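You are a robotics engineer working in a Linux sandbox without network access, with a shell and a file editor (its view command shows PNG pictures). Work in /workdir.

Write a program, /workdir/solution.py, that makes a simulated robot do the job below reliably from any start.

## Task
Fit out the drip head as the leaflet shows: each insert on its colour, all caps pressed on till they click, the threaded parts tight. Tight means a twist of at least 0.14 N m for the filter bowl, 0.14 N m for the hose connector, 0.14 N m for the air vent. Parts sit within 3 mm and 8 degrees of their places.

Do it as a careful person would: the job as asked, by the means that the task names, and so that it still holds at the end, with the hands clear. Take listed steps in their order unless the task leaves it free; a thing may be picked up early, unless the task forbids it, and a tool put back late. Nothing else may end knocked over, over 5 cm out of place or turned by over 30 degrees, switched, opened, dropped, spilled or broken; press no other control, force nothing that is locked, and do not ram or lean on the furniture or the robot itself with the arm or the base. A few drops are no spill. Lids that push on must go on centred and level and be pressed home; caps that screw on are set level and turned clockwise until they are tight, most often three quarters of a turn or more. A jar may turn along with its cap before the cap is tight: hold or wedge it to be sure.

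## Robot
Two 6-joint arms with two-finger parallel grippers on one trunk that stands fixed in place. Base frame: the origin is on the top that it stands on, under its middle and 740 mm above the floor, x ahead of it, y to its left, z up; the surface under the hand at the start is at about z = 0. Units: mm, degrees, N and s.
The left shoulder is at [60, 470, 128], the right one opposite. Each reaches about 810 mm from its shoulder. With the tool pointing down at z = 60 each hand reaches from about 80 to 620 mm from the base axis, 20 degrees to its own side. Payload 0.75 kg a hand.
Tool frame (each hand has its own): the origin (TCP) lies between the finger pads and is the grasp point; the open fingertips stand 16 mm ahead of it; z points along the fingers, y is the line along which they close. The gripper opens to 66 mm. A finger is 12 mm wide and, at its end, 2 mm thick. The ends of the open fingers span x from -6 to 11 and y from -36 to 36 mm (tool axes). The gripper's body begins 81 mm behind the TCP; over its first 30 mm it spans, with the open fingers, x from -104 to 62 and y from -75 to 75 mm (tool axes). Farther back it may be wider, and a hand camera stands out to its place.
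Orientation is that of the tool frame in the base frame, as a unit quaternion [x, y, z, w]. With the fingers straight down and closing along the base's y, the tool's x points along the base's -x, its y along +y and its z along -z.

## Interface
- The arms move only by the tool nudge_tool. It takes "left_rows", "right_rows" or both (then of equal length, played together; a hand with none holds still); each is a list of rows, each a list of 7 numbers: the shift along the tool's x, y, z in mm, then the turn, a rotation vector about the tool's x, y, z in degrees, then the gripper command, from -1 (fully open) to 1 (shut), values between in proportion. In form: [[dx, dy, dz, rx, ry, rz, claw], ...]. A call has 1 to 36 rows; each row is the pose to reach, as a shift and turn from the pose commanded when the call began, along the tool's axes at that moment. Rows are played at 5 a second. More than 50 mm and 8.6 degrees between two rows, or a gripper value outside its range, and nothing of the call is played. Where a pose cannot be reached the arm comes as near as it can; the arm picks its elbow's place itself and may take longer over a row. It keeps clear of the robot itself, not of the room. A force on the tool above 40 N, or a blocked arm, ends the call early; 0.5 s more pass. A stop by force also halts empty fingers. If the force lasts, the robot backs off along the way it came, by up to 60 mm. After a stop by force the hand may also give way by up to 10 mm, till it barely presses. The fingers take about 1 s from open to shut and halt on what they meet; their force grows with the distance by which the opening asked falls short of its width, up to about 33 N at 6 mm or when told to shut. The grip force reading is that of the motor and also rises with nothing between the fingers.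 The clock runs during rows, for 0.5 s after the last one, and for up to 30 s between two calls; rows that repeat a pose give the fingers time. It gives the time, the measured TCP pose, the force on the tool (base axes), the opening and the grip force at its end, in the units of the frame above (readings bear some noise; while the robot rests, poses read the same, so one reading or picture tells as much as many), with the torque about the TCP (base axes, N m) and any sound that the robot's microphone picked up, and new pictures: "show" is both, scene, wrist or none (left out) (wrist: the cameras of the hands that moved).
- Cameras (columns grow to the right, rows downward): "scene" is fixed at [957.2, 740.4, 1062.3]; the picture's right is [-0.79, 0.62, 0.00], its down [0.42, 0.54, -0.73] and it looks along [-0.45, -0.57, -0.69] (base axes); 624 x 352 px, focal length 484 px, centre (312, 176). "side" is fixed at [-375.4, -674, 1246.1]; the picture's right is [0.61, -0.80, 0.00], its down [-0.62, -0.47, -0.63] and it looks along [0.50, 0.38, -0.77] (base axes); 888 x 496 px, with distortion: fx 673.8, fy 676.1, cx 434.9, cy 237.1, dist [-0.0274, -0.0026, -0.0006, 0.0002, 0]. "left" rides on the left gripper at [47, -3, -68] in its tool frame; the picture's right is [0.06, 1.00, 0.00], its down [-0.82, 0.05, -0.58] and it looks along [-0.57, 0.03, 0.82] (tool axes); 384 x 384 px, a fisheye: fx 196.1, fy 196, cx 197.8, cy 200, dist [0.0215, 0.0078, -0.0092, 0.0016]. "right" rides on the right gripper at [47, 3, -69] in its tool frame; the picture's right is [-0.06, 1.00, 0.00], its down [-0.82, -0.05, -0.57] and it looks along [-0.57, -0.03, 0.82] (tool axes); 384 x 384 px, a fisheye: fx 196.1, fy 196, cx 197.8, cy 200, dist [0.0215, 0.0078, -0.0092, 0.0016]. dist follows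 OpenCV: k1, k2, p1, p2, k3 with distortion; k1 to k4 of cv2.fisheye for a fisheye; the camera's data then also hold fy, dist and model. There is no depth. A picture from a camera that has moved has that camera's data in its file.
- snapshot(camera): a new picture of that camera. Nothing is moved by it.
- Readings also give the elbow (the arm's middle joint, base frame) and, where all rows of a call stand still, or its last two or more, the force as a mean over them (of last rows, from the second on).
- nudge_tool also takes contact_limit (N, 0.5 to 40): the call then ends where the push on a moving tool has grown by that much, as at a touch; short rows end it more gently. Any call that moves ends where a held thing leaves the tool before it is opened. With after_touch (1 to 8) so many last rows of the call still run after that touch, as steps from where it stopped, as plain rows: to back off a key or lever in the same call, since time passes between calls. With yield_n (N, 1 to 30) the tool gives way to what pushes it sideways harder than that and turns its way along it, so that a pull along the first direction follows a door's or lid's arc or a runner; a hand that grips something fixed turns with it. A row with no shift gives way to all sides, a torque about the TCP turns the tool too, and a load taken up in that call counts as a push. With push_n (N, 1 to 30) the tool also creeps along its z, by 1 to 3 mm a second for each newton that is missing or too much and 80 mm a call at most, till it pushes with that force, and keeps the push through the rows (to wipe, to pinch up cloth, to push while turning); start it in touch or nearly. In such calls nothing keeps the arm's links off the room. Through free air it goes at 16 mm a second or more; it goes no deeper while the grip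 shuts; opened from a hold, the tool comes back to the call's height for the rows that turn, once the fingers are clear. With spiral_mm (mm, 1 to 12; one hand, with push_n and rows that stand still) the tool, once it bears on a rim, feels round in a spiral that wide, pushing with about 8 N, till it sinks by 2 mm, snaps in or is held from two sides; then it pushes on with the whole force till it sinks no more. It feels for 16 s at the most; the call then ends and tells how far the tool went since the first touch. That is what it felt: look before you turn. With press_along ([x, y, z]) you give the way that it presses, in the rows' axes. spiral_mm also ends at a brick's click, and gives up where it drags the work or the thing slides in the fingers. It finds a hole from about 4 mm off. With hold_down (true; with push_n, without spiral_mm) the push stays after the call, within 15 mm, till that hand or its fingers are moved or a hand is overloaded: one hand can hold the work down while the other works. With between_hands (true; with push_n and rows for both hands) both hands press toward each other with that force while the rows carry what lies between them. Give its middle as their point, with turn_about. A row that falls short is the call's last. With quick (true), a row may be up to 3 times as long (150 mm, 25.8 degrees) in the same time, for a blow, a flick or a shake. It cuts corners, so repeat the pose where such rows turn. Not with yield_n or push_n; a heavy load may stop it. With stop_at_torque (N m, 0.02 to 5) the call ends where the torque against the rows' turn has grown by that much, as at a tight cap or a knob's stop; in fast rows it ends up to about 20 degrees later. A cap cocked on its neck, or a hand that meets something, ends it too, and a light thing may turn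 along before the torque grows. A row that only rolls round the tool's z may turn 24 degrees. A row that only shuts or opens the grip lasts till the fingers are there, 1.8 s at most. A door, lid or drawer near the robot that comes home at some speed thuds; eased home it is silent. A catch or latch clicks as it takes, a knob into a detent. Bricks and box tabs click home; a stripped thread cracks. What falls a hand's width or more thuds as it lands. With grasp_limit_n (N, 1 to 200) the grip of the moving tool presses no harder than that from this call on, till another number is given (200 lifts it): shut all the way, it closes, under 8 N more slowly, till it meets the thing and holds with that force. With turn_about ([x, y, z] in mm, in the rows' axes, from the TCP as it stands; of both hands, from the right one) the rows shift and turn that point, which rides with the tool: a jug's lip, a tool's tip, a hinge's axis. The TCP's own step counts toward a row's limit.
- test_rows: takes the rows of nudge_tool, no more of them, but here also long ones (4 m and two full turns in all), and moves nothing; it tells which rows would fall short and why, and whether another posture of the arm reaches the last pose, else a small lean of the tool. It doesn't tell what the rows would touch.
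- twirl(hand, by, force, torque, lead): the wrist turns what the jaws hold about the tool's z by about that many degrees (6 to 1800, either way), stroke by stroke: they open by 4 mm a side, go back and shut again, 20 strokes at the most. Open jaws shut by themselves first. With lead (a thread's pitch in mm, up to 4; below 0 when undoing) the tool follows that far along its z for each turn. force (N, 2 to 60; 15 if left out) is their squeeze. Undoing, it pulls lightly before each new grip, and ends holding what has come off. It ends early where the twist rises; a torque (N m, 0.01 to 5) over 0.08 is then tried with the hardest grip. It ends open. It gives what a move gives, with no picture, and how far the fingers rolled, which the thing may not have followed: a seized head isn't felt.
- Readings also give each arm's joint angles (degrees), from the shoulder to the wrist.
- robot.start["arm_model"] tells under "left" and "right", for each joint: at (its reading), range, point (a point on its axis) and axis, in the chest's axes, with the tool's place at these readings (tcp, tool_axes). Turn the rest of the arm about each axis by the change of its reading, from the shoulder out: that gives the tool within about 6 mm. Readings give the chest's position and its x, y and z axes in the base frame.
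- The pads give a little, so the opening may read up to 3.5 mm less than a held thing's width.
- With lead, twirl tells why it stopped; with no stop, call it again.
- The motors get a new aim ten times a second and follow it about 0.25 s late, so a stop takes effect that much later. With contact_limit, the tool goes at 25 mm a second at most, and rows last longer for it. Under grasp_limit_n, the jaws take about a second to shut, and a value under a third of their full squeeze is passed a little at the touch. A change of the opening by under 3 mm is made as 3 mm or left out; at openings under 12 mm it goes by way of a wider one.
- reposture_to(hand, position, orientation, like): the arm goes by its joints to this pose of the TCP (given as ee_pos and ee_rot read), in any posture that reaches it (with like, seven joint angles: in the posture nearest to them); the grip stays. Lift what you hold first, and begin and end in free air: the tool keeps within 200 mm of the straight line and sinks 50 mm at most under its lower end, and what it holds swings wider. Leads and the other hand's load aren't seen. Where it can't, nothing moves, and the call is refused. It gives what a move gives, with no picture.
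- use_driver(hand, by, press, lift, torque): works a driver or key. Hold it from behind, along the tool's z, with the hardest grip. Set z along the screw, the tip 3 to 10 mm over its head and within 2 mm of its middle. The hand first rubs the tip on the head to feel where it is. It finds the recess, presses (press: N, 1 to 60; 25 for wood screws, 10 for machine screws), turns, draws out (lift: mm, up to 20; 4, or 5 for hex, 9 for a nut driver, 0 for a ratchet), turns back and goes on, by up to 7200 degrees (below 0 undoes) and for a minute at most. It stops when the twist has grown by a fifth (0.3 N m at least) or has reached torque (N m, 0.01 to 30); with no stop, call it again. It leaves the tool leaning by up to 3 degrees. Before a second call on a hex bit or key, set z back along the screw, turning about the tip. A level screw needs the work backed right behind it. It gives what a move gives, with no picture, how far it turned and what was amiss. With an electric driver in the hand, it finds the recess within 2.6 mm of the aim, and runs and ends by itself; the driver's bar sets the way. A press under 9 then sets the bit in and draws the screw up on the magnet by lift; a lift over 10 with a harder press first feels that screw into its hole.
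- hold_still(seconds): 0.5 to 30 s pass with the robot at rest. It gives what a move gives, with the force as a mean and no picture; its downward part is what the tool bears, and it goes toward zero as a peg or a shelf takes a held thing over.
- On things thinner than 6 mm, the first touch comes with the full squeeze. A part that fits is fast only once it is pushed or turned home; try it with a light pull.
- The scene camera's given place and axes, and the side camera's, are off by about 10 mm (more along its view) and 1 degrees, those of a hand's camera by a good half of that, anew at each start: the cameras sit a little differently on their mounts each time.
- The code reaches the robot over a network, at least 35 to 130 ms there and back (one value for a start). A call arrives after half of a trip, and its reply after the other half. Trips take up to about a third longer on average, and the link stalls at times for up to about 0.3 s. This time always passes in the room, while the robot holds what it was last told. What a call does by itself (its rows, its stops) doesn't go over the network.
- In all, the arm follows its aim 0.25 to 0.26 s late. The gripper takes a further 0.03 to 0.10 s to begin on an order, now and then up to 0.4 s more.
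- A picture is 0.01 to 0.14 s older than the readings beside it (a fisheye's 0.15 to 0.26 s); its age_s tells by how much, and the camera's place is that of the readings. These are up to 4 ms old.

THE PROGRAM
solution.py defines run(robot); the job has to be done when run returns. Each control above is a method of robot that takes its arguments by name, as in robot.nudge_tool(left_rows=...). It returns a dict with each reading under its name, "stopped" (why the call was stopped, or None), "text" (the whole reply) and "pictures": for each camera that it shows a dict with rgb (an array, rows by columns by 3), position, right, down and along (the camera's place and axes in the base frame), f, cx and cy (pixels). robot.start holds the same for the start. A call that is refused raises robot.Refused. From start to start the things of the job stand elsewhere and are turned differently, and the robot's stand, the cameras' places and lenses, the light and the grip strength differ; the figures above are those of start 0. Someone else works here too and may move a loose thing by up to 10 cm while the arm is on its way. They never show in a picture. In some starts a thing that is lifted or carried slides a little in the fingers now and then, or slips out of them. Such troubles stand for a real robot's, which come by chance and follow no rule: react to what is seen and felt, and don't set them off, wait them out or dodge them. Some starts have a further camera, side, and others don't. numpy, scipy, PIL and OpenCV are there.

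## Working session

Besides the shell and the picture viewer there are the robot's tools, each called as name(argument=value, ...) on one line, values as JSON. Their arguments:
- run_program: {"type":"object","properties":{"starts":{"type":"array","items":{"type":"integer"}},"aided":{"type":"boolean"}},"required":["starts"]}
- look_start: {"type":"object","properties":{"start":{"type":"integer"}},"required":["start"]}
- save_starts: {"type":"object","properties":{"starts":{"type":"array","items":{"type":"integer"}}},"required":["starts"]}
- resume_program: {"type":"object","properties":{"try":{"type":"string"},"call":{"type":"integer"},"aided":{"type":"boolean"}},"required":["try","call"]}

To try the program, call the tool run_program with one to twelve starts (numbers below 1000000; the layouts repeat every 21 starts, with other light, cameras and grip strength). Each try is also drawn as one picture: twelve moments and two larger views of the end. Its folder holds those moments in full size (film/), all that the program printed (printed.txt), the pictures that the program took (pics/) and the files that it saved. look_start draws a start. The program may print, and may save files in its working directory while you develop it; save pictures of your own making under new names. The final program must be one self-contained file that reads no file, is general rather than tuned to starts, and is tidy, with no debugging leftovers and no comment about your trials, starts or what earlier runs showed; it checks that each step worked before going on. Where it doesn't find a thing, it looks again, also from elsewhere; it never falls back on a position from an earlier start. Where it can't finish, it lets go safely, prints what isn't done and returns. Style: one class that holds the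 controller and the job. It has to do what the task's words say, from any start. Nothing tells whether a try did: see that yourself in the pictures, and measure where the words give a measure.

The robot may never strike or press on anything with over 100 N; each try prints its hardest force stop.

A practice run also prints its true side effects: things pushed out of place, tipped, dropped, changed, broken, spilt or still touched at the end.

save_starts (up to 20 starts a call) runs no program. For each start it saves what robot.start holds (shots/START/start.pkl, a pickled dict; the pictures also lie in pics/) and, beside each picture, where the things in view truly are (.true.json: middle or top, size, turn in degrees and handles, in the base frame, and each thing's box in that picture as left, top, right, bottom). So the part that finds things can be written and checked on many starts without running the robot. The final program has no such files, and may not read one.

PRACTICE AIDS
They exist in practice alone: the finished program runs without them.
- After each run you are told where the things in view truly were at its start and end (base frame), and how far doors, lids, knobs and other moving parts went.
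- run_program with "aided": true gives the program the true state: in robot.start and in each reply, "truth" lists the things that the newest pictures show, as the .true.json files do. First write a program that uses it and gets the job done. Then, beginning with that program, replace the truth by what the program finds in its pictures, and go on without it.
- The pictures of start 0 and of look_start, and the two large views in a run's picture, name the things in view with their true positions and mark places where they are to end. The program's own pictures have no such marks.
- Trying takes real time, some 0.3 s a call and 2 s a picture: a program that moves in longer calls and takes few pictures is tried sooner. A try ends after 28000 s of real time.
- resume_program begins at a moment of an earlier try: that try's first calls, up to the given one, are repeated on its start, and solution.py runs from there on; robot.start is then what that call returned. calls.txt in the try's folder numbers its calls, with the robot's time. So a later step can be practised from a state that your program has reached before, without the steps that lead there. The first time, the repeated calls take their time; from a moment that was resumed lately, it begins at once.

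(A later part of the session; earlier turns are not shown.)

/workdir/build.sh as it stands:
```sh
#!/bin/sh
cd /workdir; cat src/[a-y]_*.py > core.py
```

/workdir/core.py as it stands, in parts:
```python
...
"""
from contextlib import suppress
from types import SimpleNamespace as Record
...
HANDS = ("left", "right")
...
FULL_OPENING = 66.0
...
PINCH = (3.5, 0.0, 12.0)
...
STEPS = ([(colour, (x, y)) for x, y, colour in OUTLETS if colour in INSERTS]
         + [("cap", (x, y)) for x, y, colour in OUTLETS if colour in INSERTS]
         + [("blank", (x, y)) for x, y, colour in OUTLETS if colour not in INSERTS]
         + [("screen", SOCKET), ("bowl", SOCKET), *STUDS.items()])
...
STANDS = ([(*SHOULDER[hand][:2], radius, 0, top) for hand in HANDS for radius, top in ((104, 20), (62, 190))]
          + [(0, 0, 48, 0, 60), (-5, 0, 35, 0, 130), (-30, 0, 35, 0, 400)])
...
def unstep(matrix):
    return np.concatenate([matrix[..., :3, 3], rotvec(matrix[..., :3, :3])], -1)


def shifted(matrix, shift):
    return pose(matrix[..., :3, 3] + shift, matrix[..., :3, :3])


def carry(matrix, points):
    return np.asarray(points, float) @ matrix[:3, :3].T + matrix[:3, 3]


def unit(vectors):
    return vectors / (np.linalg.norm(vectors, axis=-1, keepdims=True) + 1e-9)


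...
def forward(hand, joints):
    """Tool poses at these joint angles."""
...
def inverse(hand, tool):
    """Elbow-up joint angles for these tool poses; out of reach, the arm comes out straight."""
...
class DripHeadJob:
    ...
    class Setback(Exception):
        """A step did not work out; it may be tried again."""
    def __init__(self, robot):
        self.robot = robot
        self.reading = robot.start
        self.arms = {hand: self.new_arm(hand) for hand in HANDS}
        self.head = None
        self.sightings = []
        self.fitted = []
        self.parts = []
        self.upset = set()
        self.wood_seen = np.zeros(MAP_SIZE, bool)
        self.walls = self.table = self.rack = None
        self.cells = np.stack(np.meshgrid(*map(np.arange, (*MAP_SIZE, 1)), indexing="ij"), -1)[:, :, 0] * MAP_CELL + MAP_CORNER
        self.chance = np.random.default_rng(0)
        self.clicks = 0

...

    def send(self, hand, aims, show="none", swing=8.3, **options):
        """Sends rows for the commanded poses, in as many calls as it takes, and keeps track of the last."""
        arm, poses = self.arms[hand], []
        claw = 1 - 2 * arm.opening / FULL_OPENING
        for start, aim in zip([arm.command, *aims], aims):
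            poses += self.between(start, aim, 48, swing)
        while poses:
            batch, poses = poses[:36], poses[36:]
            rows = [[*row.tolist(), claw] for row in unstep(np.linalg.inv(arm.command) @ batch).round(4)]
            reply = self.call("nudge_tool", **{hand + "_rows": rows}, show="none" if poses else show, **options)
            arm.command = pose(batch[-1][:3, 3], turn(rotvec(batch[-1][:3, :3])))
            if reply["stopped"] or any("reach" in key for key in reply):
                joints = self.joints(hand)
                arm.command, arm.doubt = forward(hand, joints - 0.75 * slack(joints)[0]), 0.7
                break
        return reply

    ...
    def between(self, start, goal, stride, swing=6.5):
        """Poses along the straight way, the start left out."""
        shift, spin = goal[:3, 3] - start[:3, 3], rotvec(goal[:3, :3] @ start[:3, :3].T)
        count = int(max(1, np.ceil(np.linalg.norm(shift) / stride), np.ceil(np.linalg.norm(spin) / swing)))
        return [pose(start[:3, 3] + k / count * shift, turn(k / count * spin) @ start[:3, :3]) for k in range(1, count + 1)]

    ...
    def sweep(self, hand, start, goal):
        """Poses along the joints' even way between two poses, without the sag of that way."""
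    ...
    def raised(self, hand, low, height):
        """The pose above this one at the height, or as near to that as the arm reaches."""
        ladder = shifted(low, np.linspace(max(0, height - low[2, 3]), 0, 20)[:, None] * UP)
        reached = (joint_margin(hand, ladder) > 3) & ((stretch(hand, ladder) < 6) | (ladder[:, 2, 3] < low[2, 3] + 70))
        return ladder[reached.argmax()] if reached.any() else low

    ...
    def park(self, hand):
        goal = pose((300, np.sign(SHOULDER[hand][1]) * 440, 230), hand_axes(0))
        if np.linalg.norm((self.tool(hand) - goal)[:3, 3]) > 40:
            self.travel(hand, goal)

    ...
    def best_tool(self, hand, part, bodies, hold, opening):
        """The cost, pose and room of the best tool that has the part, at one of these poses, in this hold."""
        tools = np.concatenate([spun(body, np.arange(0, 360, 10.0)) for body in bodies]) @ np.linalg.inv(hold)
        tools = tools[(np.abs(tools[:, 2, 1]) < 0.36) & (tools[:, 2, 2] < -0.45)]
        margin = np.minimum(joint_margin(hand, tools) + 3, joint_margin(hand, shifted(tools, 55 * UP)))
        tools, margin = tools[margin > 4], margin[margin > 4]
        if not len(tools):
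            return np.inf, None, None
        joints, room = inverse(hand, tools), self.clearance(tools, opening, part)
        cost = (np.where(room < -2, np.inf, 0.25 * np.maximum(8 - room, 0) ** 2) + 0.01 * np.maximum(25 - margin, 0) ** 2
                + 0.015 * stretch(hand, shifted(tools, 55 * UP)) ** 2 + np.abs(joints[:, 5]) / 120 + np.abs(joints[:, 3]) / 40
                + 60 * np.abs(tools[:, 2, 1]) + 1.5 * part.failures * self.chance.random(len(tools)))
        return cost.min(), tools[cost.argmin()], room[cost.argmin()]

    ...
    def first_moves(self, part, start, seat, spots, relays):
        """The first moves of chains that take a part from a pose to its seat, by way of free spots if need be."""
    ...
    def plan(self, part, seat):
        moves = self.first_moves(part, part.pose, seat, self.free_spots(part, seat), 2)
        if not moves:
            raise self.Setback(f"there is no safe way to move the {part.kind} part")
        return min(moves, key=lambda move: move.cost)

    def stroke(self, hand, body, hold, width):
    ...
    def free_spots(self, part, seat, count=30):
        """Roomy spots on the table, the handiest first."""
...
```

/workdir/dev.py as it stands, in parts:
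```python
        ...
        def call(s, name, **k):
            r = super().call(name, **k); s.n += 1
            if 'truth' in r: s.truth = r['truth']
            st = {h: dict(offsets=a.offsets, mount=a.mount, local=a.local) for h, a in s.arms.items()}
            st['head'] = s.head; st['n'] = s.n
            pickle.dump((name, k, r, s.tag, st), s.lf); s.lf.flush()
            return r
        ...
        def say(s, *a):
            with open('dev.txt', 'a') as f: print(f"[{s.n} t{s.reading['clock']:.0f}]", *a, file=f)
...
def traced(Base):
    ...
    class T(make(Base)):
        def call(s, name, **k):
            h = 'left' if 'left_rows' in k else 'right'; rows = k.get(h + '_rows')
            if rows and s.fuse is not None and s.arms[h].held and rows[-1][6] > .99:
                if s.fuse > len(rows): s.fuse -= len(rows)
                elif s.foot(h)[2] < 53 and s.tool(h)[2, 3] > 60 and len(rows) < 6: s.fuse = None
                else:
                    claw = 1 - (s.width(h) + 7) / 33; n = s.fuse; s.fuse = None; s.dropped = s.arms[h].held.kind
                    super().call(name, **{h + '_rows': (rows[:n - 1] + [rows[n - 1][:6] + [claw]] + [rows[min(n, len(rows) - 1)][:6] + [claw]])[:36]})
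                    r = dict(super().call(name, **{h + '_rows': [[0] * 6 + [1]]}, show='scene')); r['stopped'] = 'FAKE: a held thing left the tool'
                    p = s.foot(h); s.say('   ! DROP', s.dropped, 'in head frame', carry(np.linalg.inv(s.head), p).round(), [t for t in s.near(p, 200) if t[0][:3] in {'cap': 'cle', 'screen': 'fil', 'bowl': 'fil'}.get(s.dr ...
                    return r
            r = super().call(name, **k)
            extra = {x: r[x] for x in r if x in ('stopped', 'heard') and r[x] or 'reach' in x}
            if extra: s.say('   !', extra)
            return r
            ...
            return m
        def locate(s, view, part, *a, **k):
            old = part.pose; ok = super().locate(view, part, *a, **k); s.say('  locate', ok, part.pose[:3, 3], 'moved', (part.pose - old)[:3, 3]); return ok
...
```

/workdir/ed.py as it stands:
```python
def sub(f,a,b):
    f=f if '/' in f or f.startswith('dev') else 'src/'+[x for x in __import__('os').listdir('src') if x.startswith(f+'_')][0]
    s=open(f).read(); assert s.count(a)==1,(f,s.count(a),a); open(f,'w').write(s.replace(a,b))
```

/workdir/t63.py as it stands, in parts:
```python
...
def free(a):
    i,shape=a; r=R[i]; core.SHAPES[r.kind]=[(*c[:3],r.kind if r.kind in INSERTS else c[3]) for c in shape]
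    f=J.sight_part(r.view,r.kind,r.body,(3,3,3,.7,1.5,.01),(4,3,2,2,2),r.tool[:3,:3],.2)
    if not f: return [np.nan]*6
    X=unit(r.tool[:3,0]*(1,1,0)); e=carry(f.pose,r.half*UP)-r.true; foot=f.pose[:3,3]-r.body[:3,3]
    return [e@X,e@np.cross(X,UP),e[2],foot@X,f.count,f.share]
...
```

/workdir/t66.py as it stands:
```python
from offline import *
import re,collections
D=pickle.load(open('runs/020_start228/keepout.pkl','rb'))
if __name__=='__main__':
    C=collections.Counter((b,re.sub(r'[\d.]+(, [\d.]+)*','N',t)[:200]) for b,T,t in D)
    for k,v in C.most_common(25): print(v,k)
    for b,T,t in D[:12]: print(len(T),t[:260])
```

```bash
cd /workdir && cat > t70.py <<'E'
from t67 import *
Q=[s for s in S if s.base]; H=np.array([s.hit for s in Q if s.hit is not None]); F=np.vstack([s.free[-1:-16:-3] for s in Q])
def gap(x,T):
    s=x[4:].reshape(-1,4); P=np.vstack([s[:,:3],s[:,:3]*(1,-1,1)]); r=np.r_[s[:,3],s[:,3]]
    W=T[:,:3,:3]@P.T+(T[:,:3,3]-(60,-470,0))[...,None]
    B=np.stack([W[:,0]-x[0],np.maximum(W[:,1]-x[1],-W[:,1]-x[2]),W[:,2]-x[3]])
    return (np.sqrt((np.maximum(B,0)**2).sum(0))+np.minimum(B.max(0),0)-r).min(1)
def res(x,x0): return np.r_[np.maximum(gap(x,H)+.5,0),np.minimum(gap(x,F)-.5,0),(x-x0)*.01]
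def fit(seed):
    rng=np.random.default_rng(seed); K=2+seed%4
    x0=np.r_[100,100,100,75,np.c_[rng.uniform(-25,25,K),rng.uniform(0,50,K),np.linspace(5,-70,K),rng.uniform(5,30,K)].ravel()]
    r=least_squares(res,x0,args=(x0,),loss='soft_l1',max_nfev=60); return r.cost,r.x
if __name__=='__main__':
    from multiprocessing import Pool
    with Pool(2) as p: R=sorted(p.map(fit,range(16)),key=lambda r:r[0])
    print([round(r[0]) for r in R])
    for c,x in R[:3]: print(round(c),x[:4],x[4:].reshape(-1,4).round().tolist(),'\n hit gap',np.percentile(gap(x,H),(0,5,50,90,95,98,100)),'\n free gap',np.percentile(gap(x,F),(0,.5,1,2,5)))
    x=R[0][1]; g=gap(x,H)
    for i in np.argsort(-g)[:8]: print(round(g[i]),(carry(H[i],PINCH)-(60,-470,0)).round(),inverse('right',H[i]).round(),H[i][:3,2])
E
time python3 t70.py
```

```text
[1130, 1183, 1189, 1329, 1344, 1362, 1407, 1408, 1433, 1678, 1733, 1792, 1792, 1832, 1881, 2532]
1130 [111.88 109.66 100.   110.47] [[4.0, 40.0, -2.0, -8.0], [16.0, 70.0, -9.0, -22.0], [-31.0, 26.0, -26.0, -16.0], [-28.0, 76.0, -43.0, -20.0], [31.0, 49.0, -71.0, -5.0]] 
 hit gap [-16.31  -7.08  -0.57   6.81  10.75  13.3   23.01] 
 free gap [-15.63  -7.05  -4.74  -1.5    0.19]
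1183 [133.31 130.11 107.34 135.12] [[8.0, 43.0, -9.0, -26.0], [-26.0, 68.0, -31.0, -41.0], [34.0, 49.0, -62.0, -32.0], [0.0, 51.0, -124.0, 1.0]] 
 hit gap [-17.83  -7.93  -0.77   7.1   10.32  12.53  15.87] 
 free gap [-11.83  -6.77  -5.67  -3.44   0.17]
1189 [125.45 122.43  99.97 128.03] [[8.0, 43.0, -9.0, -18.0], [-27.0, 69.0, -31.0, -34.0], [2.0, 53.0, -127.0, 12.0], [34.0, 49.0, -63.0, -24.0]] 
 hit gap [-17.87  -8.09  -0.49   6.99  10.3   12.53  15.84] 
 free gap [-11.87  -7.09  -5.76  -3.64   0.13]
23 [197.  13.  17.] [ 14. -30. 163. -23.  27.  44.] [ 0.4  -0.08 -0.91]
22 [-18. 182.   5.] [101. -23. 159. -10.  34.  35.] [ 0.06  0.2  -0.98]
21 [ 12. 171.  11.] [ 84. -29. 161.   3.  36.  -9.] [-0.01  0.21 -0.98]
17 [ 51. 185.  17.] [ 60. -31. 164.  28.  30. -58.] [-0.04  0.4  -0.91]
16 [196.  25.   5.] [ -17.  -17.  158.   38.   39. -105.] [ 0.21  0.35 -0.91]
16 [ 28. 120.  59.] [ 77. -40. 154.   0.  65. -10.] [ 0.  0. -1.]
15 [  6. 151.  65.] [ 87. -34. 151.  -0.  64. 130.] [ 0. -0. -1.]
14 [194.  40.  17.] [  5. -31. 164.  16.  25. -30.] [ 0.38  0.15 -0.91]
real	0m11.124s
user	0m18.353s
sys	0m0.210s
```

```bash
cd /workdir && python3 - <<'E'
from ed import sub
sub('f','''        moves = self.first_moves(part, part.pose, seat, self.free_spots(part, seat), 2)
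        if not moves:
            raise self.Setback(f"there is no safe way to move the {part.kind} part")
        return min(moves, key=lambda move: move.cost)
''','''        """The cheapest first move for a part, of those that the robot admits."""
        for spare in (6, 0):
            self.barred = []
            while moves := self.first_moves(part, part.pose, seat, self.free_spots(part, seat), 2):
                move = min(moves, key=lambda move: move.cost)
                refused = [tool for tool in (move.pick, move.body @ np.linalg.inv(move.hold))
                           if not self.admitted(move.hand, tool, move.opening, spare)]
                if not refused:
                    return move
                self.barred += refused
        raise self.Setback(f"there is no safe way to move the {part.kind} part")

    def admitted(self, hand, tool, opening, spare):
        """Whether the robot, which keeps wide of its own body, lets the hand down to this pose with so much to spare."""
        arm = self.arms[hand]
        toward = min(((x, y, tool[2, 3]) - tool[:3, 3] for x, y, *_ in STANDS), key=np.linalg.norm)
        if np.linalg.norm(toward) > 210:
            return True
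        tool = shifted(tool, spare * unit(toward))
        above = self.raised(hand, tool, 150)
        way = self.sweep(hand, self.raised(hand, self.tool(hand), 150), above)[::-4][::-1] + self.between(above, tool, 40)
        aims = forward(hand, inverse(hand, np.array(way)) - arm.offsets)
        reply = self.call("test_rows", **{hand + "_rows": self.rows(hand, aims, opening)})
        return str(len(way)) not in re.findall(r"\\d+", reply["text"].split("(")[0])
''')
sub('f','''        tools, margin = tools[margin > 4], margin[margin > 4]
''','''        usable = margin > 4
        for refused in self.barred:
            usable &= np.linalg.norm(((tools - refused) * (70, 70, 70, 1))[:, :3], axis=1).max(1) > 10
        tools, margin = tools[usable], margin[usable]
''')
sub('c','''        arm, poses = self.arms[hand], []
        claw = 1 - 2 * arm.opening / FULL_OPENING
''','''        arm, poses = self.arms[hand], []
''')
sub('c','''            rows = [[*row.tolist(), claw] for row in unstep(np.linalg.inv(arm.command) @ batch).round(4)]
''','''            rows = self.rows(hand, batch, arm.opening)
''')
sub('c','''    def send(self,''','''    def rows(self, hand, aims, opening):
        steps = unstep(np.linalg.inv(self.arms[hand].command) @ aims).round(4)
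        return [[*row.tolist(), float(1 - 2 * opening / FULL_OPENING)] for row in steps]

    def send(self,''')
sub('c','''        self.upset = set()
''','''        self.upset = set()
        self.barred = []
''')
sub('a','''from contextlib import suppress''','''import re
from contextlib import suppress''')
sub('dev.py','''        def locate(s, view''','''        def admitted(s, hand, tool, opening, spare):
            n = s.n; ok = super().admitted(hand, tool, opening, spare)
            if s.n > n: s.say('  admitted', ok, spare, tool[:3, 3], tool[:3, 0], tool[:3, 2])
            return ok
        def locate(s, view''')
sub('dev.py','''            h = 'left' if 'left_rows' in k else 'right'; rows = k.get(h + '_rows')''','''            h = 'left' if 'left_rows' in k else 'right'; rows = name == 'nudge_tool' and k.get(h + '_rows')''')
E
./build.sh; grep -n "resume" *.py | grep -v "^solution\|^dev.py" | head; grep -n "checkpoint" runs/019_start228/dev.txt | tr '\n' ' '
```

```text
6:[43 t110] checkpoint 43  20:[56 t135] checkpoint 56  34:[68 t156] checkpoint 68  48:[80 t178] checkpoint 80  62:[92 t200] checkpoint 92  76:[104 t223] checkpoint 104  92:[117 t245] checkpoint 117  107:[130 t266] checkpoint 130  123:[144 t290] checkpoint 144  137:[156 t314] checkpoint 156  152:[169 t341] checkpoint 169  167:[182 t364] checkpoint 182  256:[240 t450] checkpoint 240  272:[254 t478] checkpoint 254  286:[266 t502] checkpoint 266  300:[279 t530] checkpoint 279  330:[330 t631] checkpoint 330  359:[378 t735] checkpoint 378  384:[424 t832] checkpoint 424  
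```

```bash
cd /workdir && python3 - <<'E'
from ed import sub
sub('f','''            return True
        tool = shifted(tool, spare''','''            return True
        self.park(HANDS[hand == "left"])
        tool = shifted(tool, spare''')
E
cat > resume.sh <<'E'
#!/bin/sh
# ./resume.sh RUNDIR CALL STEPS : solution.py that goes on from a checkpoint for so many steps
cd /workdir; ./build.sh
{ cat core.py; echo; sed -e '/from core import/d' dev.py; cat <<X
def run(robot):
    j = traced(DripHeadJob)(robot, '/workdir/runs/$1/state_$2.pkl'); j.barred = []
    try:
        for kind, spot in STEPS[len(j.fitted):][:$3]: j.fit(kind, spot)
    except Exception: j.say(traceback.format_exc())
    j.say('END', len(j.fitted))
X
} > solution.py; python3 -c "import solution"
E
chmod +x resume.sh; ./resume.sh 019_start228 182 3
```

```text
(no output)
```

resume_program(try="019_start228", call=182, aided=true)

```text
start 228: the program ran to its end; ended at 448 s after 52 calls; force stops 0; side effects: none; picture: runs/021_start228/film.png
truly, at the start (base frame, mm): red flow insert middle [590.0, -170.0, 17.0], turned 160.0 degrees; blue flow insert middle [456.0, -461.0, 17.0], turned -73.0 degrees; yellow flow insert middle [65.0, -262.0, 17.0], turned -135.0 degrees; yellow flow insert middle [393.0, -371.0, 17.0], turned -95.0 degrees; red flow insert middle [379.0, -314.0, 17.0], turned -52.0 degrees; blue flow insert middle [463.0, -244.0, 17.0], turned -64.0 degrees; filter screen middle [215.0, 23.0, 28.0], turned 152.0 degrees; clear outlet cap middle [314.0, -518.0, 21.0], turned -89.0 degrees; clear outlet cap middle [427.0, -333.0, 21.0], turned -86.0 degrees; blanking cap middle [487.0, -316.0, 8.0], turned 162.0 degrees; clear outlet cap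 middle [379.0, -415.0, 21.0], turned 154.0 degrees; clear outlet cap middle [182.0, -487.0, 21.0], turned -73.0 degrees; clear outlet cap middle [112.0, -56.0, 21.0], turned 30.0 degrees; clear outlet cap middle [379.0, -200.0, 21.0], turned 86.0 degrees; blanking cap middle [168.0, -387.0, 8.0], turned -84.0 degrees; filter bowl middle [209.0, 306.0, 33.0], turned -162.0 degrees
truly, at the end (base frame, mm): red flow insert middle [358.0, 5.0, 55.0], turned -173.0 degrees; blue flow insert middle [358.0, -45.0, 55.0], turned -24.0 degrees; yellow flow insert middle [358.0, -145.0, 55.0], turned -175.0 degrees; yellow flow insert middle [302.0, 5.0, 55.0], turned -64.0 degrees; red flow insert middle [302.0, -45.0, 55.0], turned -13.0 degrees; blue flow insert middle [302.0, -95.0, 55.0], turned -34.0 degrees; filter screen middle [215.0, 23.0, 28.0], turned 152.0 degrees; clear outlet cap middle [358.0, -145.0, 67.0], turned -99.0 degrees; clear outlet cap middle [302.0, -45.0, 67.0], turned -46.0 degrees; blanking cap middle [302.0, -145.0, 54.0], turned -169.0 degrees; clear outlet cap middle [302.0, 5.0, 67.0], turned -156.0 degrees; clear outlet cap middle [358.0, 5.0, 67.0], turned 97.0 degrees; clear outlet cap middle [358.0, -45.0, 67.0], turned 0.0 degrees; clear outlet cap middle [302.0, -95.0, 67.0], turned 86.0 degrees; blanking cap middle [358.0, -95.0, 54.0], turned 55.0 degrees; filter bowl middle [209.0, 306.0, 33.0], turned -162.0 degrees
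```

```bash
cd /workdir && cut -c1-170 runs/021_start228/dev.txt | head -60
```

```text
[182 t364] ===== cap (28, 75)
[183 t364]   admitted False 6 [ 189.38 -489.91   31.54] [-0.9   0.16  0.41] [-0.4   0.07 -0.91]
[184 t364]   admitted False 6 [ 189.5  -488.51   31.54] [-0.91  0.    0.41] [-0.41  0.   -0.91]
[185 t364]   admitted False 6 [ 189.38 -487.1    31.54] [-0.9  -0.16  0.41] [-0.4  -0.07 -0.91]
[186 t364]   admitted False 6 [ 189.02 -485.74   36.54] [-0.86 -0.31  0.41] [-0.38 -0.14 -0.91]
[187 t364]   admitted False 6 [ 188.42 -484.47   36.54] [-0.79 -0.46  0.41] [-0.35 -0.2  -0.91]
[188 t364]   admitted False 6 [ 182.88 -487.66   39.39] [ 0.79  0.46 -0.41] [-0.35 -0.2  -0.91]
[189 t364]   admitted False 6 [ 189.02 -491.27   31.54] [-0.86  0.31  0.41] [-0.38  0.14 -0.91]
[190 t364]   admitted False 6 [ 187.61 -483.31   36.54] [-0.7  -0.59  0.41] [-0.31 -0.26 -0.91]
[191 t364]   admitted False 6 [ 184.14 -485.27   38.77] [ 0.52  0.62 -0.59] [-0.38 -0.45 -0.81]
[192 t364]   admitted False 6 [ 183.54 -484.85   38.77] [ 0.4   0.7  -0.59] [-0.29 -0.51 -0.81]
[193 t364]   admitted False 0 [ 189.38 -489.91   31.54] [-0.9   0.16  0.41] [-0.4   0.07 -0.91]
[194 t364]    ! {'every row is in reach': ''}
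[194 t364]   admitted True 0 [ 189.5  -488.51   31.54] [-0.91  0.    0.41] [-0.41  0.   -0.91]
[194 t364] plan cap [ 181.43 -488.51   17.05] tip 0 right slant -24 cost 6.8 direct
[195 t374]   locate True [ 183.93 -487.3    -0.32] moved [ 0.11  0.31 -0.32]
[196 t376]   locate True [ 183.59 -486.19   -0.83] moved [-0.34  1.11 -0.51]
[197 t377]   desc z 22.1 err [-0.98  0.32  0.92] tilt 0.4 F [1.8, 0.7, 7.4] M [0.05, 0.39, -0.07]
[199 t380]   hold [-7.46  0.11 30.06] [0.43 0.  ] d [-0.47  0.11 -1.53] (26, 0.68) w 25.4
[200 t387]   head (202, 0.81) [ 0.35  0.72 -0.43 -0.01 -0.05  0.04]
[200 t387]   hold [-7.4   0.08 30.06] [0.43 0.  ] d [ 0.06 -0.02  0.  ] (29, 0.76) w 25.4
[201 t389]   desc z 59.0 err [-0.37 -0.37 -0.97] tilt 0.3 F [0.3, 2.3, 5.3] M [-0.28, 0.22, -0.2]
[202 t390]   desc z 49.3 err [-0.81 -0.    0.34] tilt 0.1 F [1.7, 3.3, 6.6] M [-0.31, 0.2, -0.19]
[203 t391]   desc z 47.1 err [-0.63 -0.01  1.14] tilt 0.1 F [-0.1, 4.5, 9.0] M [-0.37, 0.3, -0.18]
[204 t392]    ! {'heard': 'snap'}
[204 t392]   press 12 None z 45.9 err [-0.76  0.05 -0.07] tilt 0.9 F [10.5, 18.8, 19.2] M [-0.7, -0.22, -0.03]
[207 t396]   released [('red flow ', [358.0, 5.0, 55.0], 0, [38.0, 72.0]), ('clear out', [358.0, 5.0, 67.0], 0, [46.0, 88.0])]
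[207 t396] checkpoint 207 
[207 t396] ===== blank (-28, -75)
[207 t396] plan blank [ 491.26 -319.      7.65] tip 0 right slant 0 cost 0.3 direct
[208 t402]   locate True [ 489.65 -318.63   -1.14] moved [-1.09  0.14 -1.14]
[209 t404]   locate True [ 489.91 -318.43   -0.91] moved [ 0.26  0.21 -0.91]
[210 t406]   desc z 8.2 err [-0.61  0.78  0.12] tilt 0.2 F [3.8, -0.3, 5.0] M [-0.04, 0.42, -0.02]
[212 t409]   hold [ 2.96 -0.1  20.28] [0. 0.] d [-0.01 -0.1  -0.03] (44, 0.94) w 25.7
[213 t413]   head (117, 0.76) [-0.34 -0.17 -1.03  0.17 -0.15  0.05]
[213 t413]   hold [ 2.98 -0.1  20.25] [-0.  0.] d [ 0.03 -0.   -0.03] (29, 0.62) w 25.7
[214 t414]   desc z 60.2 err [0.7  0.21 0.22] tilt 0.2 F [0.6, 1.7, 6.1] M [-0.39, 0.13, 0.06]
[215 t415]   desc z 48.8 err [ 0.08  0.45 -0.21] tilt 0.2 F [2.3, 3.0, 6.3] M [-0.33, 0.21, 0.08]
[216 t416]   desc z 47.8 err [0.09 0.45 1.78] tilt 0.2 F [2.7, 5.1, 11.9] M [-0.34, 0.26, -0.03]
[217 t418]    ! {'heard': 'snap'}
[217 t418]   press 12 None z 46.5 err [0.18 0.74 0.51] tilt 0.4 F [5.2, 8.6, 18.3] M [-0.44, 0.08, 0.02]
[220 t422]   released [('blanking ', [302.0, -145.0, 54.0], 0, [46.0, 62.0])]
[220 t422] checkpoint 220 
[220 t422] ===== blank (28, -25)
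[221 t422]    ! {'every row is in reach': ''}
[221 t422]   admitted True 6 [ 175.86 -383.23   18.54] [-0.7  -0.59  0.41] [-0.31 -0.26 -0.91]
[221 t422] plan blank [ 169.68 -388.43    7.65] tip 0 right slant -24 cost 7.5 direct
[222 t425]   locate True [ 170.1  -386.83   -0.21] moved [-0.65 -0.3  -0.21]
[223 t428]   locate True [ 169.72 -386.67   -0.37] moved [-0.38  0.15 -0.37]
[224 t429]   desc z 9.0 err [-0.22  0.23  0.37] tilt 0.0 F [2.0, -0.1, 7.3] M [-0.25, 0.29, 0.08]
[226 t433]   hold [-0.86  0.08 19.77] [0.41 0.  ] d [-0.73  0.08 -0.05] (31, 0.79) w 25.7
[227 t439]   head (148, 0.77) [ 0.59  0.69  0.37 -0.07 -0.04  0.19]
[227 t439]   hold [-1.59  0.05 19.69] [ 0.4 -0. ] d [-0.74 -0.03 -0.08] (33, 0.82) w 25.7
[228 t440]   desc z 59.1 err [-0.39 -0.12 -0.88] tilt 0.2 F [-0.8, 2.5, 5.3] M [-0.31, 0.19, -0.17]
[229 t441]   desc z 48.7 err [-0.66 -0.52 -0.28] tilt 0.0 F [0.4, 2.6, 6.3] M [-0.25, 0.21, -0.24]
[230 t442]   desc z 45.8 err [-0.46 -0.26 -0.18] tilt 0.1 F [-1.1, 0.7, 5.6] M [-0.28, 0.22, -0.16]
[231 t444]    ! {'heard': 'snap'}
[231 t444]   press 12 None z 44.1 err [-0.83 -0.2  -1.87] tilt 0.5 F [5.8, 8.5, 14.2] M [-0.27, -0.18, 0.09]
[234 t448]   released [('blanking ', [358.0, -95.0, 54.0], 0, [46.0, 62.0])]
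[234 t448] checkpoint 234 
```

```bash
cd /workdir && cat build.sh devrun.sh && ./build.sh && wc -l core.py && ls
```

```text
#!/bin/sh
cd /workdir; cat src/[a-y]_*.py > core.py
#!/bin/sh
# freezes the present core + harness into solution.py, so that edits during a run do no harm; $1 = chance of an injected drop per pick
cd /workdir; ./build.sh
{ cat core.py; echo; sed -e '/from core import/d' -e "s/DROP = 0.0;/DROP = ${1:-0.0};/" dev.py; echo "def run(robot):"; echo "    traced(DripHeadJob)(robot).run()"; } > solution.py
python3 -c "import solution"
1629 core.py
__pycache__
build.sh
cam.py
core.py
dev.py
devrun.sh
ed.py
exp_base.py
exp_drop.py
fit0.py
kin.py
kin2.py
lib0.py
offline.py
pics
rep.sh
resume.sh
runs
shapefit.py
shots
solution.py
src
src_bak_015
src_bak_017
src_bak_018
start0
stats.py
t1.py
t10.py
t11.py
t12.py
t13.py
t14.py
t15.py
t16.py
t17.py
t18.py
t19.py
t2.py
t20.py
t21.py
t22.py
t23.py
t24.py
t25.py
t26.py
t27.py
t28.py
t29.py
t3.py
t30.py
t31.py
t32.py
t33.py
t34.py
t35.py
t36.py
t37.py
t38.py
t39.py
t4.py
t40.py
t41.py
t42.py
t43.py
t44.py
t45.py
t46.py
t47.py
t48.py
t49.py
t5.py
t50.py
t51.py
t52.py
t53.py
t54.py
t55.py
t56.py
t6.py
t60.py
t61.py
t62.py
t63.py
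t64.py
t65.py
t66.py
t67.py
t68.py
t69.py
t7.py
t70.py
t8.py
t9.py
tmp
```

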